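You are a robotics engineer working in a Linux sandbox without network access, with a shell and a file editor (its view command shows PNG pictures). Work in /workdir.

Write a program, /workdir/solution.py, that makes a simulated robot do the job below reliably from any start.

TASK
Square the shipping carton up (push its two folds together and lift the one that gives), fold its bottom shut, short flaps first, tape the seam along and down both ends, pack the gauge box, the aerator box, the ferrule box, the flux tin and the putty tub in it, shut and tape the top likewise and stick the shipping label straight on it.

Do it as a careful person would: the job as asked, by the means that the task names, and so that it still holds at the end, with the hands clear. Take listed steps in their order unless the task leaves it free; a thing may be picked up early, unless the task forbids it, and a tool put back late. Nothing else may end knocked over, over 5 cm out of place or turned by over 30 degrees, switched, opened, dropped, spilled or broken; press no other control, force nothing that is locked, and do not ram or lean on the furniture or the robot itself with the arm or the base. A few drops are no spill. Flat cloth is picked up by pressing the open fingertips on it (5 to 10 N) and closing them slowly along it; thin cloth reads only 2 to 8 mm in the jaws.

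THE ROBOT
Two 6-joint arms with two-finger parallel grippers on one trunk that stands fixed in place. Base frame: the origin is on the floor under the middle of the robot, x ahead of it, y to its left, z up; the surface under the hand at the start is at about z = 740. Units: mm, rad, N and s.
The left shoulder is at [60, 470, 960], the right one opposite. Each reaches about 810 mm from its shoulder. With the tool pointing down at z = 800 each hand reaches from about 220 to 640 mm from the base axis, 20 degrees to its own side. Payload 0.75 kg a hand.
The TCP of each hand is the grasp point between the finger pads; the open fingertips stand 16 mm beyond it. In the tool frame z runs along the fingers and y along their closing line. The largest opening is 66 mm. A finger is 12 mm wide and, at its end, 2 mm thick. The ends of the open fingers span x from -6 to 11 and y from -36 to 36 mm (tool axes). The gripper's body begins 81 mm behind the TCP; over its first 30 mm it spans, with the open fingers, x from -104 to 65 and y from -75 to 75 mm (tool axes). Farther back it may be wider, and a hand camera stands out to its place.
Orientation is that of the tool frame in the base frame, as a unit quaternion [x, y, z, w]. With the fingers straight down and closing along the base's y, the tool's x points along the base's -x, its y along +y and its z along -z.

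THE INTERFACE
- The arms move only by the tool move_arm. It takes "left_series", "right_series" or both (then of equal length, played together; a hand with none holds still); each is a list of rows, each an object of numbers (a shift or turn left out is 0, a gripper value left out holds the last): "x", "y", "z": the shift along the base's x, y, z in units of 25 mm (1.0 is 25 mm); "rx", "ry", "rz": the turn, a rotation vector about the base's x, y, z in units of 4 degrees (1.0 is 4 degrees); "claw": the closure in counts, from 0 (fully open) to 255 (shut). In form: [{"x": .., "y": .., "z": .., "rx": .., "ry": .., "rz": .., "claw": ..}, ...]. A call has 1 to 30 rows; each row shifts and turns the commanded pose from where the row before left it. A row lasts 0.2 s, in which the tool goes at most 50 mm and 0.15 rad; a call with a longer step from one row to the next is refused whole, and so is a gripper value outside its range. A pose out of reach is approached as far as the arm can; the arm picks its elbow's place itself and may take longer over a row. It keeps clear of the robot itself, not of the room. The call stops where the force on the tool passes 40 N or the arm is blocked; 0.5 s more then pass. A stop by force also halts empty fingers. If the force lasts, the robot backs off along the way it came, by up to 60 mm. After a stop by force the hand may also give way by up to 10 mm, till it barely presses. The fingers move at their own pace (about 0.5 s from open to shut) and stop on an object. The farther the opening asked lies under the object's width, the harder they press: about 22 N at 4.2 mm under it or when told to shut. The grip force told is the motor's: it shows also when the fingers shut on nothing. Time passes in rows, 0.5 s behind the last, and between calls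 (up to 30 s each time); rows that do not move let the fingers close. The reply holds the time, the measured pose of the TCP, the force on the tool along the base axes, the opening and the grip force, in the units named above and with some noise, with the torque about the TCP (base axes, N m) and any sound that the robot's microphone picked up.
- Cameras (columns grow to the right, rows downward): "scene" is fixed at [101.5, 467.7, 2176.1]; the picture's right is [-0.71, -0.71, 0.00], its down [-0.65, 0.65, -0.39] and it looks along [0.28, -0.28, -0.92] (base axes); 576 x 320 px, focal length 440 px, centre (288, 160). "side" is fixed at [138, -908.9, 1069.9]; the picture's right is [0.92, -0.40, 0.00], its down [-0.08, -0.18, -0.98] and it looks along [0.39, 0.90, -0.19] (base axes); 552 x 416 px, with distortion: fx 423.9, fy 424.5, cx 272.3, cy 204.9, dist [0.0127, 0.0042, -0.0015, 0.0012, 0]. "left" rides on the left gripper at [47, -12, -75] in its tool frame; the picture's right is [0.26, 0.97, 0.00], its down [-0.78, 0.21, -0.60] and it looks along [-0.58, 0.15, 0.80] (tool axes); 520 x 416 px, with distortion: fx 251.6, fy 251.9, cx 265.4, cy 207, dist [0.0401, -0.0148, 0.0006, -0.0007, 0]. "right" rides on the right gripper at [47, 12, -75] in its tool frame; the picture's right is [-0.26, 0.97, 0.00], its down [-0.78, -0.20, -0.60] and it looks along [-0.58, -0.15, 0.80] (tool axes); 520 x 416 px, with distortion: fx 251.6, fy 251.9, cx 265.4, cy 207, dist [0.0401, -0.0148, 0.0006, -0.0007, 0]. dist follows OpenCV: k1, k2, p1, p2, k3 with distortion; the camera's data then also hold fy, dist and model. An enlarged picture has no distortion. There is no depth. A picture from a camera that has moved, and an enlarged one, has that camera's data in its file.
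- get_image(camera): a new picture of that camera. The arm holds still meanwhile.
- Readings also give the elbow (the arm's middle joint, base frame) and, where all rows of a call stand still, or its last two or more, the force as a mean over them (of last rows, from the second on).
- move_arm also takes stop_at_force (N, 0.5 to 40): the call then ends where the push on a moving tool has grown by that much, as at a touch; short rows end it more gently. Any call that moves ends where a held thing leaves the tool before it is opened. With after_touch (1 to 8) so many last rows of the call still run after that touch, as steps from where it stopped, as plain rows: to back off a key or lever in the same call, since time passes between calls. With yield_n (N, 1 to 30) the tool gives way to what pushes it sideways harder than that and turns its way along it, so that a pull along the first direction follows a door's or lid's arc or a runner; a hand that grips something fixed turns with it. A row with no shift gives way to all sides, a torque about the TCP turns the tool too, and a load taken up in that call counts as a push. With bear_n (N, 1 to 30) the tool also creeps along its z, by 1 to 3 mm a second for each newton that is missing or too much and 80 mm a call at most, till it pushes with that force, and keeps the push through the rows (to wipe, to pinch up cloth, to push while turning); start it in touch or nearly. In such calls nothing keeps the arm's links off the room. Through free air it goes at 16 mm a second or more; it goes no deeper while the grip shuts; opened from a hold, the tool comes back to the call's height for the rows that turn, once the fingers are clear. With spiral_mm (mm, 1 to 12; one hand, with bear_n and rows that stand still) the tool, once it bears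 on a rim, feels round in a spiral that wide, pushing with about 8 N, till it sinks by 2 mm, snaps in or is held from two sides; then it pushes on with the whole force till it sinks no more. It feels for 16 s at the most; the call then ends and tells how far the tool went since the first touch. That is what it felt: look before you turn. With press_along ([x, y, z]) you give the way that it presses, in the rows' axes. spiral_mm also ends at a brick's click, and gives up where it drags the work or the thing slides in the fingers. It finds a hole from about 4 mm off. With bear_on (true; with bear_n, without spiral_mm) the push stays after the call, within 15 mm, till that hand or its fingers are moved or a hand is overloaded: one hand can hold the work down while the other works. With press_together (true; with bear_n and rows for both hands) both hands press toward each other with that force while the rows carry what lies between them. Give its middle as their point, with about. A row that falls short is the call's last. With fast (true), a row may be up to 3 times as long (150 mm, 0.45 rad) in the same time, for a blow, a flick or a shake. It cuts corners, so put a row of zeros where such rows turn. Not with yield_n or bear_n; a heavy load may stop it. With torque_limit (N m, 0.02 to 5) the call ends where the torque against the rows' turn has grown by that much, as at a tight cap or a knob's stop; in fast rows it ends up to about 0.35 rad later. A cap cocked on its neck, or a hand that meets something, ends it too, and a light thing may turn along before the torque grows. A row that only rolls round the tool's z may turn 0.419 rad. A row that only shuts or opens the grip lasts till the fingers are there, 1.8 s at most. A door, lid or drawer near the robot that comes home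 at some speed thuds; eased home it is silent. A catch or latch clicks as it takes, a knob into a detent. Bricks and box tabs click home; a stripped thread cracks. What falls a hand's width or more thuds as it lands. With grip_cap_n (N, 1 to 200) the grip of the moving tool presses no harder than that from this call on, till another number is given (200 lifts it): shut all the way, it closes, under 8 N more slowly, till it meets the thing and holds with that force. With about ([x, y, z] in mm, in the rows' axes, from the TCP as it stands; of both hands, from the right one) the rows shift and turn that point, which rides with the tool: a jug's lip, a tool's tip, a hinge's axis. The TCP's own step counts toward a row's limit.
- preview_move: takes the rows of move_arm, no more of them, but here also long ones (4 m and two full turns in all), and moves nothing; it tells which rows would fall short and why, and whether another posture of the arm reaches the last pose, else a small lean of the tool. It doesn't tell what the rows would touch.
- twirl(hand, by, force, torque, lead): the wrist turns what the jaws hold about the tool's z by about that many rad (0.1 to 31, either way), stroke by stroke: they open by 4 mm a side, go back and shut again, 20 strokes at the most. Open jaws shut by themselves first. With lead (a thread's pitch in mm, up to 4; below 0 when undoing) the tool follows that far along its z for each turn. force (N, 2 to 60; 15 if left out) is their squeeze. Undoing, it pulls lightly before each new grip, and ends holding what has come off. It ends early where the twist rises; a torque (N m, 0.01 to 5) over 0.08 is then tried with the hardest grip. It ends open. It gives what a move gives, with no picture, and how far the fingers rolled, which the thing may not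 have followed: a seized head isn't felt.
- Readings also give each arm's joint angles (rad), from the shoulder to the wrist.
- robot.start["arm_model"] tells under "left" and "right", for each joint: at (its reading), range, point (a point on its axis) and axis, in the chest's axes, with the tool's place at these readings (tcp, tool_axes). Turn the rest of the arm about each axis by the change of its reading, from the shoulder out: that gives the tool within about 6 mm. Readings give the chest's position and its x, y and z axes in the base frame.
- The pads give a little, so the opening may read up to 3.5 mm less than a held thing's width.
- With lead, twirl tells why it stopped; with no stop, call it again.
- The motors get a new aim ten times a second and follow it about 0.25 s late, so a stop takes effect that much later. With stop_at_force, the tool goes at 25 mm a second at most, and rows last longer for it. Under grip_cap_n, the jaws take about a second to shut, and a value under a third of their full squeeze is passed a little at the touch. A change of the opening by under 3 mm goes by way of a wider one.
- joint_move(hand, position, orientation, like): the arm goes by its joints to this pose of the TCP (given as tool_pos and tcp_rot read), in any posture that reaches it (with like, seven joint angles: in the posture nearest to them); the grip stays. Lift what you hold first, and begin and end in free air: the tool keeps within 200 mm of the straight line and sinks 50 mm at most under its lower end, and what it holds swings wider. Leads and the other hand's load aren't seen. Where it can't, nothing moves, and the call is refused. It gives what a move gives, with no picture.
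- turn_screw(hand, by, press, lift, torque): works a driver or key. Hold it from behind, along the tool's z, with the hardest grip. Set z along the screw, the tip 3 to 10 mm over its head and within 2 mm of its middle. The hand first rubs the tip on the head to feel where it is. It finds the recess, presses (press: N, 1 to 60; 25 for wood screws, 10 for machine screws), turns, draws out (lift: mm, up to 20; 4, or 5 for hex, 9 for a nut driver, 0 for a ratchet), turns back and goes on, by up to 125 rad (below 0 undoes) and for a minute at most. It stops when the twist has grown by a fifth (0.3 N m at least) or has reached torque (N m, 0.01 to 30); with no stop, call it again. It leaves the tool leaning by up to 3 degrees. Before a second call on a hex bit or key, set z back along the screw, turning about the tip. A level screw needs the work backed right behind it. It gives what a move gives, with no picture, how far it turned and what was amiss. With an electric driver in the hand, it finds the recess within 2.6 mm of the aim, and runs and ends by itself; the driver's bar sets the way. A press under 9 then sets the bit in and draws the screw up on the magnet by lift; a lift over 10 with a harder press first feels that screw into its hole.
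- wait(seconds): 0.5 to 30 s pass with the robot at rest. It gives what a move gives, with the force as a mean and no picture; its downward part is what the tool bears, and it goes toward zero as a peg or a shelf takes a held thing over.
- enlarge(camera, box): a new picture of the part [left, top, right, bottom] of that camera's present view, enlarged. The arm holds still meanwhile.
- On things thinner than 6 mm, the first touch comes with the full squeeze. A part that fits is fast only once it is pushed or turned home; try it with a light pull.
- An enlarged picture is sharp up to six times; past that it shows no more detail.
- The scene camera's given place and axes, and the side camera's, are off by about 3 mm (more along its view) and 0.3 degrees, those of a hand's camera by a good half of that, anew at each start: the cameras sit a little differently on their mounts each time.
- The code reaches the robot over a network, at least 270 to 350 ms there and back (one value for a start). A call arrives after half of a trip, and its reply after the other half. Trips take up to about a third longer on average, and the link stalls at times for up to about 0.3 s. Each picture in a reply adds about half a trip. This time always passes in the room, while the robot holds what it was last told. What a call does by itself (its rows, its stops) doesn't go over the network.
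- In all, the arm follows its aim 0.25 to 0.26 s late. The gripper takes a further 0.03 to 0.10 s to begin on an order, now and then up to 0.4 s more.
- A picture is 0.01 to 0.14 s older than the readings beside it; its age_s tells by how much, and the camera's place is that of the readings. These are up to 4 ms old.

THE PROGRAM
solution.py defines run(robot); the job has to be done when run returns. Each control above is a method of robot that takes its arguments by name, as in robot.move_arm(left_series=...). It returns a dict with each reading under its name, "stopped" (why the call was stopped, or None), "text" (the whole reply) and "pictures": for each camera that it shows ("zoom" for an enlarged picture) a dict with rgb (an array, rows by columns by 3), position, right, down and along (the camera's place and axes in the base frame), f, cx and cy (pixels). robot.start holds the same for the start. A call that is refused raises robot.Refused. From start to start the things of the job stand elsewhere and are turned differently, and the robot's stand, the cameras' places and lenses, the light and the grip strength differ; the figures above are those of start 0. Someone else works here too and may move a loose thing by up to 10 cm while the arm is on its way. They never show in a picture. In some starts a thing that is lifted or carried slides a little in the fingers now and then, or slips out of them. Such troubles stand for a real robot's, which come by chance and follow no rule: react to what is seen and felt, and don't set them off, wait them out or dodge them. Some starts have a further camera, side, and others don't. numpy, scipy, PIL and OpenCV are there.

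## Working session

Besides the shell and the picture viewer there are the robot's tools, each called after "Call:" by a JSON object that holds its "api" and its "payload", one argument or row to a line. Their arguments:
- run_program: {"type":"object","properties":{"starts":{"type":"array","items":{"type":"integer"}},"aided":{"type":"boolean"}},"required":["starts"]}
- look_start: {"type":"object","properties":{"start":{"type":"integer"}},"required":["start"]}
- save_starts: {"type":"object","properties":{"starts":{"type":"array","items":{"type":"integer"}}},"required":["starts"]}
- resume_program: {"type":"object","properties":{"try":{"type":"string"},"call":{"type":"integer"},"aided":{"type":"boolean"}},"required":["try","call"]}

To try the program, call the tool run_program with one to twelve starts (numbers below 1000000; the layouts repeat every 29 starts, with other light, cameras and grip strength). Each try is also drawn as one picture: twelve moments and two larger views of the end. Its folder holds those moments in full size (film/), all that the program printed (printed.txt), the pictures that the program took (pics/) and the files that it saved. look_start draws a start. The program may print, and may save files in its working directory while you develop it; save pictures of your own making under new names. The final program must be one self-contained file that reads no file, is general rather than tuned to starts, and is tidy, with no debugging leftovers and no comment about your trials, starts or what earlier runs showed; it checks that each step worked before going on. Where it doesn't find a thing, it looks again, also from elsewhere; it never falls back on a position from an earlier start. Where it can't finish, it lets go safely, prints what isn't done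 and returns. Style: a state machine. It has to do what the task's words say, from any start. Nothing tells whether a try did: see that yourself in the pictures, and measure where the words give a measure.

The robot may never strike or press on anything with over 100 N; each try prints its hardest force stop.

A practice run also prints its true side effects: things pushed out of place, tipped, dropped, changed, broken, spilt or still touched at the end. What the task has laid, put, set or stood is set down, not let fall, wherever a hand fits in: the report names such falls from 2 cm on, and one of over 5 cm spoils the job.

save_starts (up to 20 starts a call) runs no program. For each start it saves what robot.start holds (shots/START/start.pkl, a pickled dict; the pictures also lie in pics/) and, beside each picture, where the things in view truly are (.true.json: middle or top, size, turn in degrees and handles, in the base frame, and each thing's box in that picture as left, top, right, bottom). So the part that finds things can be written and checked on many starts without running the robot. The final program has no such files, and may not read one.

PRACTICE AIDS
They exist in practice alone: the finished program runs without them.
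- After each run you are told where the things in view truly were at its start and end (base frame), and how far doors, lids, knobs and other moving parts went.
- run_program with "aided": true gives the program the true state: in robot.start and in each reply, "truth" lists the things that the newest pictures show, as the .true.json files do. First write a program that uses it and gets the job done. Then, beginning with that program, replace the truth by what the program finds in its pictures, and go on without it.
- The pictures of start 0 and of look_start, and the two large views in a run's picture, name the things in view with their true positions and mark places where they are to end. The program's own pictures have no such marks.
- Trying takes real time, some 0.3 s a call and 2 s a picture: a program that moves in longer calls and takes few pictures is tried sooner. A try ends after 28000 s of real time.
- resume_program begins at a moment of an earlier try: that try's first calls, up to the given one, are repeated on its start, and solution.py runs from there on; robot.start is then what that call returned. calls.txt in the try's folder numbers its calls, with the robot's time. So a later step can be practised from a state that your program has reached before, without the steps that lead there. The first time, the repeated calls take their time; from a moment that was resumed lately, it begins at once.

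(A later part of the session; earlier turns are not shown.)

```bash
cd /workdir && ls && wc -l fin/*.py
```

```text
__pycache__
bendlog.py
cal.pkl
cv.py
data
dry.py
dry2.py
dry60.py
dryA.txt
dryB.txt
dryr.py
e1.py
e_1.py
e_2.py
e_3.py
e_4.py
e_5.py
e_6.py
e_7.py
e_8.py
e_9.py
ed.py
exp
fin
fin_059
fin_060
fin_061
fin_062
fin_063
fin_068
fin_069
last.sh
ld.py
lg.sh
m.png
m0.png
m1.png
m2.png
mk.sh
mk2.sh
mon.sh
mont.py
pic.py
pics
resume.txt
runs
shots
sm.sh
solution.py
src
start0
t1.py
t10.py
t11.py
t12.py
t13.py
t14.py
t15.py
t16.py
t17.py
t18.py
t19.py
t2.py
t20.py
t21.py
t22.py
t23.py
t24.py
t25.py
t26.py
t27.py
t28.py
t29.py
t3.py
t30.py
t31.py
t32.py
t33.py
t34.py
t35.py
t36.py
t37.py
t38.py
t39.py
t4.py
t40.py
t5.py
t50.py
t6.py
t60.py
t61.py
t62.py
t63.py
t64.py
t65.py
t66.py
t67.py
t68.py
t7.py
t8.py
t9.py
t_look.py
tl.py
trimstat.py
vl.py
vl60.py
   132 fin/a_base.py
   109 fin/b_kin.py
   339 fin/c_rig.py
   111 fin/d_things.py
    97 fin/dev.py
   193 fin/e_sight.py
   269 fin/f_eye.py
   283 fin/g_items.py
   330 fin/h_square.py
   151 fin/i_fold.py
    73 fin/j_turn.py
   150 fin/k_tape.py
    92 fin/l_label.py
   228 fin/y_job.py
  2557 total
```

```bash
cd /workdir && cat fin/h_square.py
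```

```text
# ---------------------------------------------------------------- squaring the carton up

STANDING_PLACE = Frame(vec(380, -30, TABLE), -90)
FOLDING_PLACE = Frame(vec(405, -95, TABLE), -28)


def pinch(h, centre, axes, skew, bend, along, slant, roll, back=0, gap=None):
    """The fingers on a short bottom flap, which they bend outward; axes: along the carton, to its top, across it."""
    a, t, w = axes.T
    b, out = a * cos(skew) + w * sin(skew), (w * cos(skew) - a * sin(skew)) * SIGN[h]
    hinge = centre - SIGN[h] * LONG / 2 * a + BOARD / 2 * out + along * b - SHORT_WALL / 2 * t
    R = aim((t * cos(bend[1]) - out * sin(bend[1])) * cos(slant) - b * sin(slant), x=-b * roll)
    return Pose(hinge + 62 * (out * sin(bend[0]) - t * cos(bend[0])) - back * R[:, 2], R, ZERO, gap)


class Squaring:
    """Opens the flat carton between the hands, bends its corners till it stays square and stands it bottom up."""

    AJAR, OVERBEND = 20, 135   # the angle that it rests at once opened, and the one that it is then bent to

    def __init__(self, rig, eye):
        self.rig, self.eye, self.carton = rig, eye, eye.things['carton']
        self.slant = 58    # of fingers on the table whose corners are level with the crease of the flat carton's fold
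        self.post = None   # the left hand's pose while it is braced on the table

    def flat(self):
        return self.carton.x[3] < 10

    def stop(self, at, dip, j=0, out=0, up=0, push=ZERO):
        """The shut left hand against the fold that stays down."""
        return touch(at.at(-LONG / 2 - 2 - out, j, 2 + up), aim(at.u * cos(dip) - Z * sin(dip), x=at.v), (2.5, 0, 16), push, 0)

    def fork(self, at, dip, j=0, out=0, up=0, push=ZERO, opened=0):
        """The upper corners of the open right fingertips at the fold that gives; at a flat one, the tips stand on the table."""
        corner = at.at(LONG / 2 + SHORT * cos(opened) + out, j, up + max(12 * cos(dip), BOARD + SHORT * sin(opened)))
        return touch(corner, aim(-at.u * cos(dip) - Z * sin(dip), x=at.u), (-6, 0, 16), push, OPEN)

    def lifting(self, at, opened, force=1.0, **more):
        """The fork on the fold's arc: slanted at first, then steep, so that it pushes toward the other fold."""
        diagonal = unit(at.u * (LONG + SHORT * cos(opened)) + Z * SHORT * sin(opened))
        return self.fork(at, np.interp(opened, (25, 50), (self.slant, 72)), opened=opened,
                         push=-force * np.interp(opened, (14, 50), (13, 6)) * diagonal, **more)

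    def cradle(self, at, opened, roll, force=1.0, back=0):
        """The right fingertips on both sides of the raised fold. Near square they press down, so that the table holds the carton."""
        dip = np.interp(opened, (90, 140), (45, 62))
        gap = np.interp(opened, (30, 45, 60, 75, 86, 100, 135), (20, 25, 33, 42, 50, 57, 60))
        way, across = at.u * cos(dip) + Z * sin(dip), Z * cos(dip) - at.u * sin(dip)
        upper = at.at(LONG / 2 + SHORT * cos(opened) - 25, 0, 2 * BOARD + SHORT * sin(opened))
        along, down = (np.interp(opened, (25, 60, 84, 100, 135), k) for k in ((11, 8, 6, 3, 0), (2, 4, 20, 16, 10)))
        return touch(upper - gap / 2 * across + back * way, aim(-way, x=roll * at.v), (2.5, 0, 16),
                     -force * (along * at.u + down * Z), np.interp(opened, (10, 20), (44, OPEN)) if back else gap)

    def clamps(self, h, at, goal):
        """Ways for a hand to get at its fold and to go with it."""
        hand = self.stop if h == LEFT else functools.partial(self.fork, opened=0 if self.flat() else self.carton.x[3] - 3)
        for dip, j in itertools.product((75, 62, 50, 86), (0, -45, 45, -90)):
            yield [hand(at, dip, j, 6, 90), hand(at, dip, j, 9, 12), hand(at, dip, j, 9),
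                   *(hand(k, dip, j, push=4.5 * SIGN[h] * k.u - 0.5 * Z) for k in (at, Frame(at.toward(goal, 0.3).origin, at.yaw), goal)),
                   hand(goal, dip, j, 10, 3), hand(goal, dip, j, 10, 90)]

    def lane(self):
        """The room that the left hand needs beside the flat carton."""
        return self.carton.frame().box((-LONG / 2 - 20, 0, 20), (70, 70, 60))

    def arc(self, first, last):
        return np.linspace(first, last, 2 + int(abs(last - first) / 11))

    def stops(self, at):
        return [self.stop(at, 50, out=out, up=up) for out, up in ((45, 200), (10, 90), (10, 15))]

    def lifts(self, at):
        return [self.fork(at, 74, out=10, up=up) for up in (90, 20, 0)] + [self.lifting(at, a) for a in self.arc(0, 76)]

    def cradles(self, at, opened, roll):
        ready = self.cradle(at, opened, roll, 0, 45)
        return [shifted(ready, 50 * Z), ready] + [self.cradle(at, a, roll) for a in self.arc(opened, self.OVERBEND)]

    def suits(self, at, spare=2):
        """Whether there is room at a place to open the carton, and the hands can do all that it takes."""
        mark = lambda h, plan: self.rig.rate(h, plan, ('carton', 'table'))[0]
        rim = at.origin + np.array([[i, j, 8] for i in range(-125, 301, 25) for j in (-137, -68, 0, 68, 137)]) @ rot(Z, at.yaw).T
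        return (min(distance(rim, box).min() for box in self.rig.obstacles(('carton', 'table', 'trunk'))) > spare
                and mark(LEFT, [*self.stops(at), self.stop(at, 50, out=10)]) > spare / 200 - 0.03
                and mark(RIGHT, self.lifts(at)) > spare / 200 - 0.03
                and max(mark(RIGHT, self.cradles(at, self.AJAR, roll)) for roll in (1, -1)) > spare / 200 - 0.03)

    def site(self):
        """The nearest to the best place for opening the carton and standing it up that has room for it."""
        now = self.carton.frame()
        cost = lambda at: abs(at.origin[0] - 480) + 0.3 * abs(at.origin[1] + 40) + 3 * abs(at.yaw + 90) - 25 * (at is now)
        sites = [Frame(vec(x, y, TABLE), yaw) for x in range(495, 400, -15) for y in range(-70, 111, 30)
                 for yaw in (-90, -97, -83, -104, -76)]
        for at in sorted([now] + sites, key=cost):
            if self.suits(at, 4 if at is now else 10) and self.tipping(at, 92)[0] > 0:
                return at
        if self.suits(now):
            return now
        raise Trouble('there is no room to open the carton')

    def land(self, poses):
        """Stands fingertips on the table, and takes the height that they meet it at for that of the poses."""
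        self.rig.move({h: pose._replace(push=-5 * Z) for h, pose in poses.items()}, step=7, still=1)
        for h in poses:
            self.rig.nudge(h, -np.clip(self.rig.arm[h].miss()[2], -8, 8) * Z)
        self.rig.move({h: pose._replace(push=1.5 * Z) for h, pose in poses.items()})

    def slide(self, goal):
        """Takes the flat carton to a place between the two hands."""
        rig, at = self.rig, self.carton.frame()
        plans = {}
        for h in SIDES:
            ways = list(self.clamps(h, at, goal))
            plans[h] = ways[rig.enter(h, *ways, but=('carton', 'table'), bias=0.004)]
        part = lambda i, k: {h: plan[i:k] for h, plan in plans.items()}
        self.eye.confirm()
        rig.move(part(1, 2), step=20)
        rig.settle(*SIDES)
        self.land({h: plan[2] for h, plan in plans.items() if h == LEFT or self.flat()})
        rig.move(part(3, 4), step=6, still=1)
        rig.move(part(4, 6), step=12, turn=3, still=1)
        self.carton.x[:3] = *goal.origin[:2], goal.yaw
        self.eye.enter_up('carton')
        rig.move(part(6, 8), step=15)

    def brace(self, at, ready):
        """Brings the right hand to a pose and stands the left firmly on the table, just outside its fold."""
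        rig = self.rig
        rig.enter(LEFT, [*self.stops(at)[1:], self.stops(at)[0]])
        self.eye.confirm()
        rig.move({LEFT: self.stops(at)[-1], RIGHT: ready}, step=20)
        rig.settle(*SIDES)
        for force in (14, 10, 7):
            self.post = self.stop(at, 50, out=9, push=-force * Z)
            if rig.go(LEFT, self.post._replace(push=self.post.push / 2), self.post, step=7, still=1, must=force == 7):
                return

    def against(self, at):
        """Where the carton lies once it is up against the left fingertips."""
        left = self.rig.arm[LEFT].pose()
        return Frame(at.at(at.of(left.p + left.R @ TIP)[0] + LONG / 2 - 3, 0), at.yaw) if self.post else at

    def press(self, *poses, **pace):
        """Moves the right hand; a braced left one pushes back with a part of that force."""
        paths = {RIGHT: list(poses)}
        if self.post:
            paths[LEFT] = [self.post._replace(push=self.post.push - 0.38 * level(pose.push, 0)) for pose in poses]
        return self.rig.move(paths, **pace)

    def shove(self, at):
        """Pushes the flat carton up against the left hand."""
        for force in (5, 8, 11):
            self.press(self.fork(self.against(at), 74, up=1.5, push=-force * at.u), step=5, still=2)
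            if self.span() < LONG + SHORT + 2:
                return

    def expect(self, at, opened):
        self.carton.become(lying_carton, (*at.origin[:2], at.yaw, opened), (20, 20, 5, 12), others=(85, 55, 25, 2))
        self.eye.enter_up('carton')

    def span(self):
        """How far apart the fingertips at the two folds are."""
        left, right = (self.rig.arm[h].pose() for h in SIDES)
        return norm(right.p + right.R @ vec(-6, 0, 16) - left.p - left.R @ TIP)

    def catch(self, home):
        """Lifts the fold under pressure. Only a push right on the crease opens the carton: tells whether this one did."""
        closer = np.clip(self.span(), LONG + SHORT - 7, LONG + SHORT) - 9
        pressing = lambda force, up: self.fork(home, self.slant, up=up, push=-force * home.u)
        self.press(self.fork(home, 74, out=6), self.fork(home, self.slant, out=5, push=-2 * Z), step=6, turn=5, still=1)
        self.press(pressing(6, 0), step=4, still=1, must=False)
        self.press(pressing(6, 8), pressing(7, 14), pressing(8, 25), step=2.5, must=False)
        self.press(pressing(14, 25), step=5, still=2, must=False)
        if self.span() < closer:   # the corners were too high, and have slipped over the fold
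            back, change = [pressing(0, 38), self.fork(home, 74, out=12, up=28)], 4
        else:
            self.press(self.lifting(home, 20), self.lifting(home, 35), step=8, still=2, must=False)
            if self.span() < closer:
                return True
            back, change = [pressing(6, 60), pressing(4, 25), pressing(2, 4)], -6
        self.press(*back, self.fork(home, 74, out=10, up=3), self.fork(home, 74, out=10), step=8)
        self.slant = self.slant + change if 44 < self.slant + change < 68 else 59
        return False

    def open(self):
        """Pushes the folds together and lifts the one that gives."""
        rig, at = self.rig, self.carton.frame()
        plan = self.lifts(at)
        rig.enter(RIGHT, plan)
        self.brace(at, plan[1])
        self.land({RIGHT: plan[2]})
        for _ in range(4):
            self.shove(at)
            if self.catch(self.against(at)):
                break
        else:
            raise Trouble('the carton does not open')
        home = self.against(at)
        self.press(*(self.lifting(home, a) for a in self.arc(44, 76)), step=10, must=False)
        rig.wait(10)
        self.expect(home, self.AJAR)
        rig.move({RIGHT: [self.lifting(home, a, 0) for a in self.arc(65, 22)], LEFT: self.stop(at, 50, out=9, push=-4 * Z)}, step=12)
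        rig.move({RIGHT: [self.lifting(home, 22, 0, out=30, up=up) for up in (10, 90)], LEFT: self.stops(at)[:0:-1]}, step=25)

    def bend(self):
        """Pushes the opened carton far past square, since its creases give a third of that back."""
        rig, at, seen = self.rig, self.carton.frame(), self.carton.x[3]
        opened = min(seen, self.AJAR) if seen < 28 else seen
        roll = (1, -1)[rig.enter(RIGHT, *(self.cradles(at, opened, roll) for roll in (1, -1)), but=('carton',))]
        ready, self.post = self.cradle(at, opened, roll, 0, 45), None
        cradle = lambda a, *more: self.cradle(home, a, roll, *more)

        def let_back(first, last):
            rig.nudge(RIGHT, max(0, -8 - rig.arm[RIGHT].miss()[2]) * Z)
            rig.go(RIGHT, *(cradle(a, 0) for a in self.arc(first, last)), cradle(last - 5, 0, 45),
                   shifted(cradle(last - 5, 0, 45), 40 * Z), step=15)

        if opened < 76:
            self.brace(at, ready)
        else:
            self.eye.confirm()
            rig.go(RIGHT, ready, step=20)
            rig.settle(RIGHT)
        rig.go(RIGHT, self.cradle(at, opened, roll, 0, -2), step=8, still=1)
        rig.grip({RIGHT: self.cradle(at, opened, roll).gap})
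        self.expect(at, 87)
        for first, last in ((opened, max(opened, 50)), (max(opened, 60), max(opened, 86))):
            home = self.against(at)
            self.press(*map(cradle, self.arc(first, last)), step=8, still=1)
        if rig.arm[RIGHT].miss() @ at.u < -26:
            let_back(70, 28)
            raise Trouble('the carton does not open')
        away = [self.stop(at, 50, out=24, up=20), self.stop(at, 50, out=42, up=60), self.stops(at)[0]]
        rig.move({RIGHT: [cradle(95), cradle(100)], **({LEFT: away} if self.post else {})}, step=14, must=False)
        if rig.arm[RIGHT].miss()[2] > 14:
            raise Trouble('the carton has slipped from under the fingers')
        rig.go(RIGHT, *map(cradle, self.arc(108, self.OVERBEND)), step=10, still=1)
        rig.wait(12)
        let_back(self.OVERBEND - 8, 85)

    def turned(self, h, start, k, hold, lift=15, **more):
        """A hand's pose when the carton is at k on its way from lying to standing."""
        at, opened = start
        skew = opened + (90 - opened) * k
        axes = rot(Z, wrap(STANDING_PLACE.yaw - at.yaw) * k) @ rot(at.u, -90 * k) @ rot(Z, at.yaw)
        height = lift + (FLAP + LONG_WALL / 2) * sin(90 * k) + (BOARD + SHORT / 2 * sin(skew)) * cos(90 * k)
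        centre = at.at(SHORT / 2 * cos(opened), 0) * (1 - k) + STANDING_PLACE.origin * k + height * Z
        return pinch(h, centre, axes, skew, more.pop('bend', [15 + 5 * k * SIGN[h]] * 2), 25, *hold, **more)

    def tipping(self, at, opened):
        """The mark of the best way to stand the carton up, where it lies or after shifting it, and each hand's poses for that."""
        def plan(h, via, hold):
            first = lambda back: self.turned(h, (at, opened), 0, hold, lift=0, bend=(0, 12), back=back, gap=56)
            return ([first(70), first(45), first(0), self.turned(h, (at, opened), 0, hold, lift=0, bend=(6, 12), gap=0),
                     self.turned(h, (at, opened), 0, hold)]
                    + [self.turned(h, (via, opened), k, hold) for k in (0, 0.15, 0.3, 0.5, 0.7, 0.85, 1)]
                    + [self.turned(h, (via, opened), 1, hold, lift=-2)])

        best = -9, None
        for via in (at, Frame(at.origin, -90), Frame(vec(455, -40, TABLE), -90)):
            found = {}
            for h in SIDES:
                plans = [plan(h, via, hold) for hold in itertools.product((5, 15, 10, 0, 20, 25, 30, 40), (1, -1))]
                found[h] = max(((self.rig.rate(h, poses, ('carton',))[0], poses) for poses in plans), key=lambda entry: entry[0])
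            best = max(best, (min(found[h][0] for h in SIDES), {h: found[h][1] for h in SIDES}), key=lambda entry: entry[0])
            if best[0] > 0.08:
                break
        return best

    def stand(self):
        """Takes the lying carton by its short bottom flaps, tips it up and sets it down."""
        rig, plans = self.rig, self.tipping(self.carton.frame(), self.carton.x[3])[1]
        part = lambda i, k: {h: plans[h][i:k] for h in SIDES}
        for h in SIDES:
            rig.enter(h, plans[h], but=('carton',))
        self.eye.confirm()
        rig.move(part(1, 2), step=20)
        rig.settle(*SIDES)
        rig.move(part(2, 3), step=10, still=1)
        rig.move(part(3, 4), step=3, still=3)
        if not all(rig.holds(h, BOARD) for h in SIDES):
            raise Trouble('the fingers missed a flap')
        for h in SIDES:
            rig.arm[h].weight = 0.7
        rig.see_through(part(4, -1), step=15, turn=5)
        self.carton.become(standing_carton(RIM_ON_FLAPS), (*STANDING_PLACE.origin[:2], STANDING_PLACE.yaw, 88, -5, -5, 0, 0),
                           (20, 20, 6, 8, 6, 6, 3, 3))
        self.release(part(-1, None))

    def release(self, poses):
        rig = self.rig
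        for h in SIDES:
            rig.arm[h].weight = 0.0
        rig.move(poses, step=5, still=1)
        rig.grip(dict.fromkeys(SIDES, 45))
        self.eye.enter_up('carton')
        rig.move({h: shifted(rig.arm[h].goal, -55 * rig.arm[h].goal.R[:, 2])._replace(gap=None) for h in SIDES},
                 step=15, must=False)

    def place(self):
        """Takes the standing carton by its short flaps to the place for folding, and squares it on the way."""
        rig, (at, skew), holds = self.rig, (self.carton.frame(), self.carton.x[3]), {}

        def pose(h, k, hold, lift=0, bend=1.0, skewed=None, **more):
            frame, lean_out = at.toward(FOLDING_PLACE, k), hold[0] * (0.7 + 0.3 * k)
            return pinch(h, frame.at(0, 0, FLAP + LONG_WALL / 2 + lift), np.column_stack([frame.u, -Z, frame.v]),
                         skew + (90 - skew) * k if skewed is None else skewed, (lean_out * bend, lean_out), 0, *hold[1:], **more)

        def plan(h, hold):
            return [pose(h, 0, hold, bend=0.3, back=back, gap=OPEN) for back in (75, 45, 0)] + [pose(h, k, hold, 12) for k in (0, 0.5, 1)]

        for h in SIDES:
            options = list(itertools.product((15, 5, 22), (-10, -20, 0), (1, -1)))
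            holds[h] = options[rig.enter(h, *(plan(h, hold) for hold in options), but=('carton',), bias=0.002)]
        part = lambda i, k: {h: plan(h, holds[h])[i:k] for h in SIDES}
        self.eye.confirm()
        rig.move(part(1, 2), step=20)
        rig.settle(*SIDES)
        rig.move(part(2, 3), step=10)
        rig.grip(dict.fromkeys(SIDES, 0))
        if not all(rig.holds(h, BOARD) for h in SIDES):
            raise Trouble('the fingers missed a flap')
        for h in SIDES:
            rig.arm[h].weight = 0.3
        rig.see_through(part(3, 6), step=12, turn=4)
        rig.settle(*SIDES, rounds=1)
        self.carton.x[:4] = *FOLDING_PLACE.origin[:2], FOLDING_PLACE.yaw, 88
        self.release({h: pose(h, 1, holds[h], -2) for h in SIDES})
```

```bash
cd /workdir && cat fin/y_job.py; cat fin/dev.py; cat exp/full.py; cat mk2.sh
```

```text
# ---------------------------------------------------------------- the job

class Job:
    """Each state looks at how things stand, does its part and names the next state."""

    STEPS = ('squaring the carton up', 'folding its bottom', 'taping its bottom', 'packing the five items',
             'folding its top', 'taping its top', 'sticking the label on')
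    VISITS = {'clear': 10, 'slide': 9, 'square': 10, 'pack': 20, 'fold': 9, 'carry': 8, 'take_gun': 10, 'tape': 8, 'stow_gun': 10, 'inspect': 8}

    def __init__(self, robot):
        self.rig = rig = Rig(robot)
        self.eye = eye = Eye(rig)
        self.carton = eye.things['carton']
        self.packing, self.squaring, self.folding = Packing(rig, eye), Squaring(rig, eye), Folding(rig, eye)
        self.carrying, self.taping, self.labelling = Carrying(rig, eye), Taping(rig, eye), Labelling(rig, eye)
        self.rim, self.calibrated = RIM_ON_FLAPS, set()
        self.done, self.strokes = set(), 0

    def locate(self, over=0.0):
        """The middle of the standing carton's rim, seen with the free hands out of the way."""
        self.eye.rest(*(h for h in SIDES if not self.rig.arm[h].held))
        self.eye.find('carton')
        return self.carton.frame(self.rim + over)

    def tick(self, bottom, top=None):
        self.done.add(self.STEPS[bottom if top is None or self.rim == RIM_ON_FLAPS else top])

    def survey(self):
        rig, eye = self.rig, self.eye
        rig.room['unseen'] = [upright((600, 0, TABLE), 0, (700, 1300, 200))]
        eye.rest(*SIDES)
        del rig.room['unseen']
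        for names, middle, reach in ((('carton', 'signboard', 'gun', 'label'), (500, 0), 700), (ITEMS, (480, 200), 330)):
            picture = eye.look(SCENE, np.array([[*middle, TABLE]]), reach)
            for name in names:
                eye.spot(name, picture, 330)
        for name, thing in eye.things.items():
            if thing.found:
                eye.glance(name, SCENE, 30)
        return 'calibrate'

    def calibrate(self):
        for h in SIDES:
            if h not in self.calibrated:
                self.eye.calibrate(h)
                self.calibrated.add(h)
        for name, thing in self.eye.things.items():
            if not thing.found:
                self.eye.find(name)
        return 'clear'

    def clear(self):
        self.eye.find('carton')
        self.packing.clear(self.squaring.lane())
        return 'slide'

    def slide(self):
        self.eye.rest(*SIDES)
        at, site = self.eye.find('carton'), self.squaring.site()
        if site.apart(at) < 5:
            return 'square'
        self.squaring.slide(site)
        return 'slide'

    def square(self):
        at = self.eye.find('carton')
        if self.carton.x[3] < 50 and not self.squaring.suits(at, -4):
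            return 'clear'
        if self.squaring.flat():
            self.squaring.open()
        elif self.carton.x[3] < 80:
            self.squaring.bend()
        else:
            return 'stand'
        return 'square'

    def stand(self):
        if self.carton.shape is lying_carton:
            self.eye.find('carton')
            self.squaring.stand()
        return 'place'

    def place(self):
        try:
            at = self.locate()
        except Trouble:
            self.squaring.expect(STANDING_PLACE, 88)
            return 'square'
        if at.apart(FOLDING_PLACE) < 25:
            self.tick(0)
            return 'fold'
        self.squaring.place()
        return 'place'

    def fold(self):
        top = self.locate()
        if top.apart(FOLDING_PLACE) > 45:
            return 'place' if self.rim == RIM_ON_FLAPS and not self.folding.begun else 'carry'
        if not self.folding.covered and (self.folding.begun or self.carton.x[6:].max() > 3):
            self.folding.splay(top, 30 + 1.5 * min(max(*self.carton.x[6:], 0), 25))
            top = self.locate()
        if self.folding.covered:
            self.folding.both_longs(top)
        elif self.rim == RIM_ON_FLAPS:
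            self.folding.bottom(top, self.locate)
        else:
            self.folding.top(top)
        self.tick(1, 4)
        self.strokes = 0
        return 'take_gun'

    def take_gun(self):
        if not self.taping.has_gun():
            self.eye.rest(*SIDES)
            self.taping.take()
        return 'tape'

    def tape(self):
        if not self.taping.has_gun():
            return 'take_gun'
        top = self.locate(BOARD / 2)
        self.taping.measure()
        self.taping.hold(top)
        self.strokes += 1
        self.taping.stroke(top, 5 * (self.strokes - 1))
        return 'stow_gun'

    def stow_gun(self):
        if not self.taping.has_gun():
            self.taping.take()
        self.taping.put_back()
        return 'inspect'

    def inspect(self):
        self.folding.expect(0, 90, 90, 90, 90)
        share, ends = self.taping.inspect(self.locate(BOARD / 2))
        if share > 0.85 and min(ends, default=40) >= 30:
            self.tick(2, 5)
        elif self.strokes < 3:
            return 'take_gun'
        return 'turn' if self.rim == RIM_ON_FLAPS else 'take_label'

    def turn(self):
        if self.rim == RIM_ON_FLAPS:
            self.locate()
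            self.carrying.turn_over()
            self.rim = RIM_ON_BOTTOM
        return 'splay'

    def splay(self):
        top = self.locate()
        if top.apart(PACKING_PLACE) > 45:
            self.carrying.carry(PACKING_PLACE, self.rim - 40)
        elif self.carton.x[6:].max() > -40:
            self.folding.splay(top, 98)
        else:
            return 'pack'
        return 'splay'

    def pack(self):
        if len(self.packing.packed) == len(ITEMS):
            self.tick(3)
            return 'carry'
        self.packing.pack(self.packing.next_item())
        return 'pack'

    def carry(self):
        if self.locate().apart(FOLDING_PLACE) < 30:
            return 'fold'
        self.carrying.carry(FOLDING_PLACE, self.rim - 40)
        return 'carry'

    def take_label(self):
        if not self.rig.arm[RIGHT].held:
            self.labelling.take(self.locate(BOARD / 2))
        return 'lay_label'

    def lay_label(self):
        if self.rig.arm[RIGHT].held:
            self.labelling.lay(self.locate(BOARD / 2))
        return 'rub_label'

    def rub_label(self):
        self.labelling.rub(self.carton.frame(self.rim + BOARD / 2))
        askew = self.labelling.askew(self.locate(BOARD / 2))
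        if askew is not None and abs(askew) < 8:
            self.tick(6)
        return None

    def attempt(self, action):
        """What an action gives; or, where it runs into trouble, that trouble."""
        try:
            return action()
        except (Trouble, self.rig.robot.Refused) as trouble:
            return Trouble(trouble)

    def recover(self):
        """Writes off what has left the fingers and draws the hands back."""
        self.taping.has_gun()
        for h in SIDES:
            self.packing.has(h)
        self.rig.back_off()

    def withdraw(self):
        """Sets down whatever the hands still hold and takes them clear."""
        self.attempt(self.packing.empty_hands)
        if self.taping.has_gun():
            self.attempt(self.taping.put_back)
        elif self.rig.arm[RIGHT].held and RIGHT not in self.packing.holding:
            self.attempt(self.labelling.put_back)
        self.attempt(lambda: self.eye.rest(*SIDES))

    def run(self, state='survey'):
        visits = Counter()
        while state and visits[state] < self.VISITS.get(state, 6):
            visits[state] += 1
            outcome = self.attempt(getattr(self, state))
            if isinstance(outcome, Trouble):
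                print(f'{state}: {outcome}')
                self.attempt(self.recover)
            else:
                state = outcome
        self.withdraw()
        for step in self.STEPS:
            if step not in self.done:
                print('Not done:', step)

# ---------------------------------------------------------------- DEV
import pickle, traceback, sys, types, time
_m = sys.modules['_sol'] = types.ModuleType('_sol')
class Made:
    def __init__(s, name, *a): s.name, s.a = name, a
    def __call__(s, x): return FACT[s.name](*s.a)(x)
FACT = {'standing_carton': standing_carton, 'solid': solid, 'lying_item': lying_item}
def standing_carton(*a): return Made('standing_carton', *a)
def solid(*a): return Made('solid', *a)
def lying_item(*a): return Made('lying_item', *a)
np.set_printoptions(suppress=True, linewidth=200, precision=2)
TRUTH = {}; COUNT = [0]; MARKS = {}; CAMS = {}
_call = Rig.call
def call(self, name, **k):
    COUNT[0] += 1; r = _call(self, name, **k)
    for t in r.get('truth') or []: TRUTH[t['name']] = t
    if name == 'get_image': CAMS[k['camera']] = r['pictures'][k['camera']]
    s = f"== {COUNT[0]} {name} " + (str(len(next(iter(k.values())))) + ' ' + ''.join(h[0] for h in k) if name == 'move_arm' else k.get('camera', ''))
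    if 'left_tool_pos' in r:
        s += f" t{r['t']}"
        for h, a in self.arm.items():
            if h + '_series' in k or k.get('hand') == h: s += f"\n   {h[0]} p{(a.pose().p + a.pose().R @ a.point).round()} miss{a.miss().round()} r{angle(a.pose().R, a.goal.R):.0f} trim{a.trim.round()} F{np.round(r[h + '_contact_force'])} push{a.goal.push.round()} w{a.width} q{a.joints}"
        s += ''.join('\n   !! ' + l[:200] for l in r['text'].split('\n') if l.startswith(('heard', 'stopped')) or 'reach' in l or 'body' in l)
    open('log.txt', 'a').write(s + '\n'); return r
Rig.call = call
def flaps():
    ab = lambda k: ''.join(w[0] for w in k.split()[2:4])
    return ' '.join(f"{ab(k)}={t['now']:.0f}" for k, t in sorted(TRUTH.items()) if 'now' in t and abs(t['now']) > .9 and ab(k) not in ('bw', 'rw')) + ' ' + str([TRUTH.get('shipping carton', {}).get(k) for k in ('centre', 'yaw', 'tilt')])
def note(*a): open('log.txt', 'a').write('## ' + ' '.join(map(str, a)) + '\n')
def peek(rig, P, w=200, cam='side'):
    if not HAS_SIDE[0]: cam = 'scene'; w = w * .7
    if cam not in CAMS: rig.call('get_image', camera=cam)
    c = CAMS[cam]; H, W = c['rgb'].shape[:2]; d = P - np.array(c['position']); x = c['cx'] + c['f'] * (d @ c['right']) / (d @ c['along']); y = c['cy'] + c['f'] * (d @ c['down']) / (d @ c['along']); hh = w * H / W
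    x = min(max(x - w / 2, 0), W - w); y = min(max(y - hh / 2, 0), H - hh); rig.call('enlarge', camera=cam, box=[float(x), float(y), float(x + w), float(y + hh)]); open('log.txt', 'a').write('## ' + flaps() + '\n')
RESUMED = False; HAS_SIDE = [False]
def register():
    for n, c in list(globals().items()):
        if isinstance(c, (type, types.FunctionType)) and c.__name__ == n and c.__module__ in (__name__, Rig.__module__, Pose.__module__, None, 'builtins') and n != 'register': c.__module__ = '_sol'; setattr(_m, n, c)
def mark(name, job):
    rig = job.rig; rig.wait(.5); robot, rig.robot = rig.robot, None
    for p in job.eye.lens.values(): p.rgb = p.rgb[:1, :1]
    MARKS[f'{name}@{COUNT[0]}'] = pickle.dumps((job, COUNT[0], TRUTH)); rig.robot = robot; pickle.dump(MARKS, open('marks.pkl', 'wb')); open('log.txt', 'a').write(f'## MARK {name}@{COUNT[0]}\n')
def resume(robot):
    import glob, re
    global RESUMED
    if 't' not in robot.start or robot.start['t'] < 1: return Job(robot), 'survey'
    for run, n in re.findall(r'(\S+) (\d+)', open('/workdir/resume.txt').read()):
        f = f'/workdir/runs/{run}/log.txt'; m = re.search(r'wait +t([\d.]+)\n## MARK (\w+@' + n + ')\n', open(f).read())
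        job, n, T = pickle.loads(pickle.load(open(f.replace('log.txt', 'marks.pkl'), 'rb'))[m[2]])
        FOUND.append((max(norm(a.reading.p - robot.start[h + '_tool_pos']) for h, a in job.rig.arm.items()) + .05 * abs(float(m[1]) - robot.start['t']), f, m[2], job, n, T))
    off, f, name, job, COUNT[0], T = min(FOUND, key=lambda e: e[0]); TRUTH.update(T); job.rig.robot = robot; RESUMED = True; note('resumed', f[14:-8], name, round(off, 1))
    for a in job.rig.arm.values(): a.read(robot.start); a.lapsed = getattr(a, 'lapsed', False)
    return job, name.split('@')[0]
FOUND = []; TRACE = {}; STATE = ['']
_move = Rig.move
def move(self, paths, *a, **k):
    try: return _move(self, paths, *a, **k)
    finally:
        t = TRACE.get(STATE[0])
        if t and (len(t) < 3 or any(norm(self.arm[h].goal.push) > 0 for h in paths)): peek(self, vec(*t[0]), t[1])
Rig.move = move
def watch(*states):
    for name in states:
        def step(self, f=getattr(Job, name), name=name):
            HAS_SIDE[0] = 'side' in self.eye.lens; mark(name, self); STATE[0] = name; t0 = time.process_time()
            try: r = f(self)
            except (Trouble, self.rig.robot.Refused) as e: note('TROUBLE', name, e, flaps()); peek(self.rig, level(self.carton.x, 830), 330); raise
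            except Exception as e: note('TROUBLE', name, 'CRASH', traceback.format_exc().replace('\n', ' | ')[-600:]); raise Trouble('crash ' + repr(e))
            note(name, '>', r, f'cpu{time.process_time() - t0:.0f}m{__import__("resource").getrusage(0).ru_maxrss >> 10}', time.strftime('%H:%M'), self.carton.x.round().astype(int).tolist(), flaps()); return r
        setattr(Job, name, step)
_spot = Eye.spot
def spot(self, name, picture, reach, anew=False):
    r = _spot(self, name, picture, reach, anew); t = TRUTH.get({'carton': 'shipping carton', 'label': 'shipping label'}.get(name, name), {})
    open('log.txt', 'a').write(f"## spot {name} {r} {self.things[name].x.round(1)} true {t.get('centre')} {t.get('yaw')} {flaps().split('[')[0] if name == 'carton' else ''}\n"); return r
Eye.spot = spot
_match = Eye.match
_fit = fit
def fit(*a, **k):
    r = _fit(*a, **k); open('log.txt', 'a').write(f"## fit {r.x.round(1)} match {r.match:.2f} seen {r.seen:.2f}\n"); return r
_roll = Taping.roll
def roll(self, top, steps):
    out = []
    for s in steps:
        n = len(self.rig.heard); _roll(self, top, [s]); p = self.arm.pose(); out.append(' '.join(map(str, [*(top.of(p.p + p.R @ self.arm.point) * vec(-1, 1, 1)).round().astype(int), ''.join(w.strip()[0] for w in ','.join(self.rig.heard[n:]).split(',') if w).replace('s', 'SNAP')])))
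    note('ROLL', '; '.join(out))
Taping.roll = roll
def told(cls, name):
    def wrapped(self, *a, f=getattr(cls, name), **k):
        r = f(self, *a, **k); note('RESULT', name, r if name != 'held_gun' else (r[0].round(), np.degrees(turn_between(a[0], r[1])).round()), TRUTH.get('shipping label') if name == 'askew' else ''); return r
    setattr(cls, name, wrapped)
told(Taping, 'inspect'); told(Labelling, 'askew'); told(Eye, 'held_gun')
_span = Squaring.span
def span(self):
    r = _span(self); note('SPAN', round(r, 1), self.slant); return r
Squaring.span = span
told(Squaring, 'catch')
register()
watch('survey','calibrate','clear','slide','square','stand','place','fold','take_gun','tape','stow_gun','inspect','turn','splay','pack','carry','take_label','lay_label','rub_label')
def run(robot):
    job, state = resume(robot)
    job.run(state)
#!/bin/bash
cd /workdir; cat fin/[a-y]_*.py fin/dev.py "$@" > solution.py; python3 -m py_compile solution.py
```

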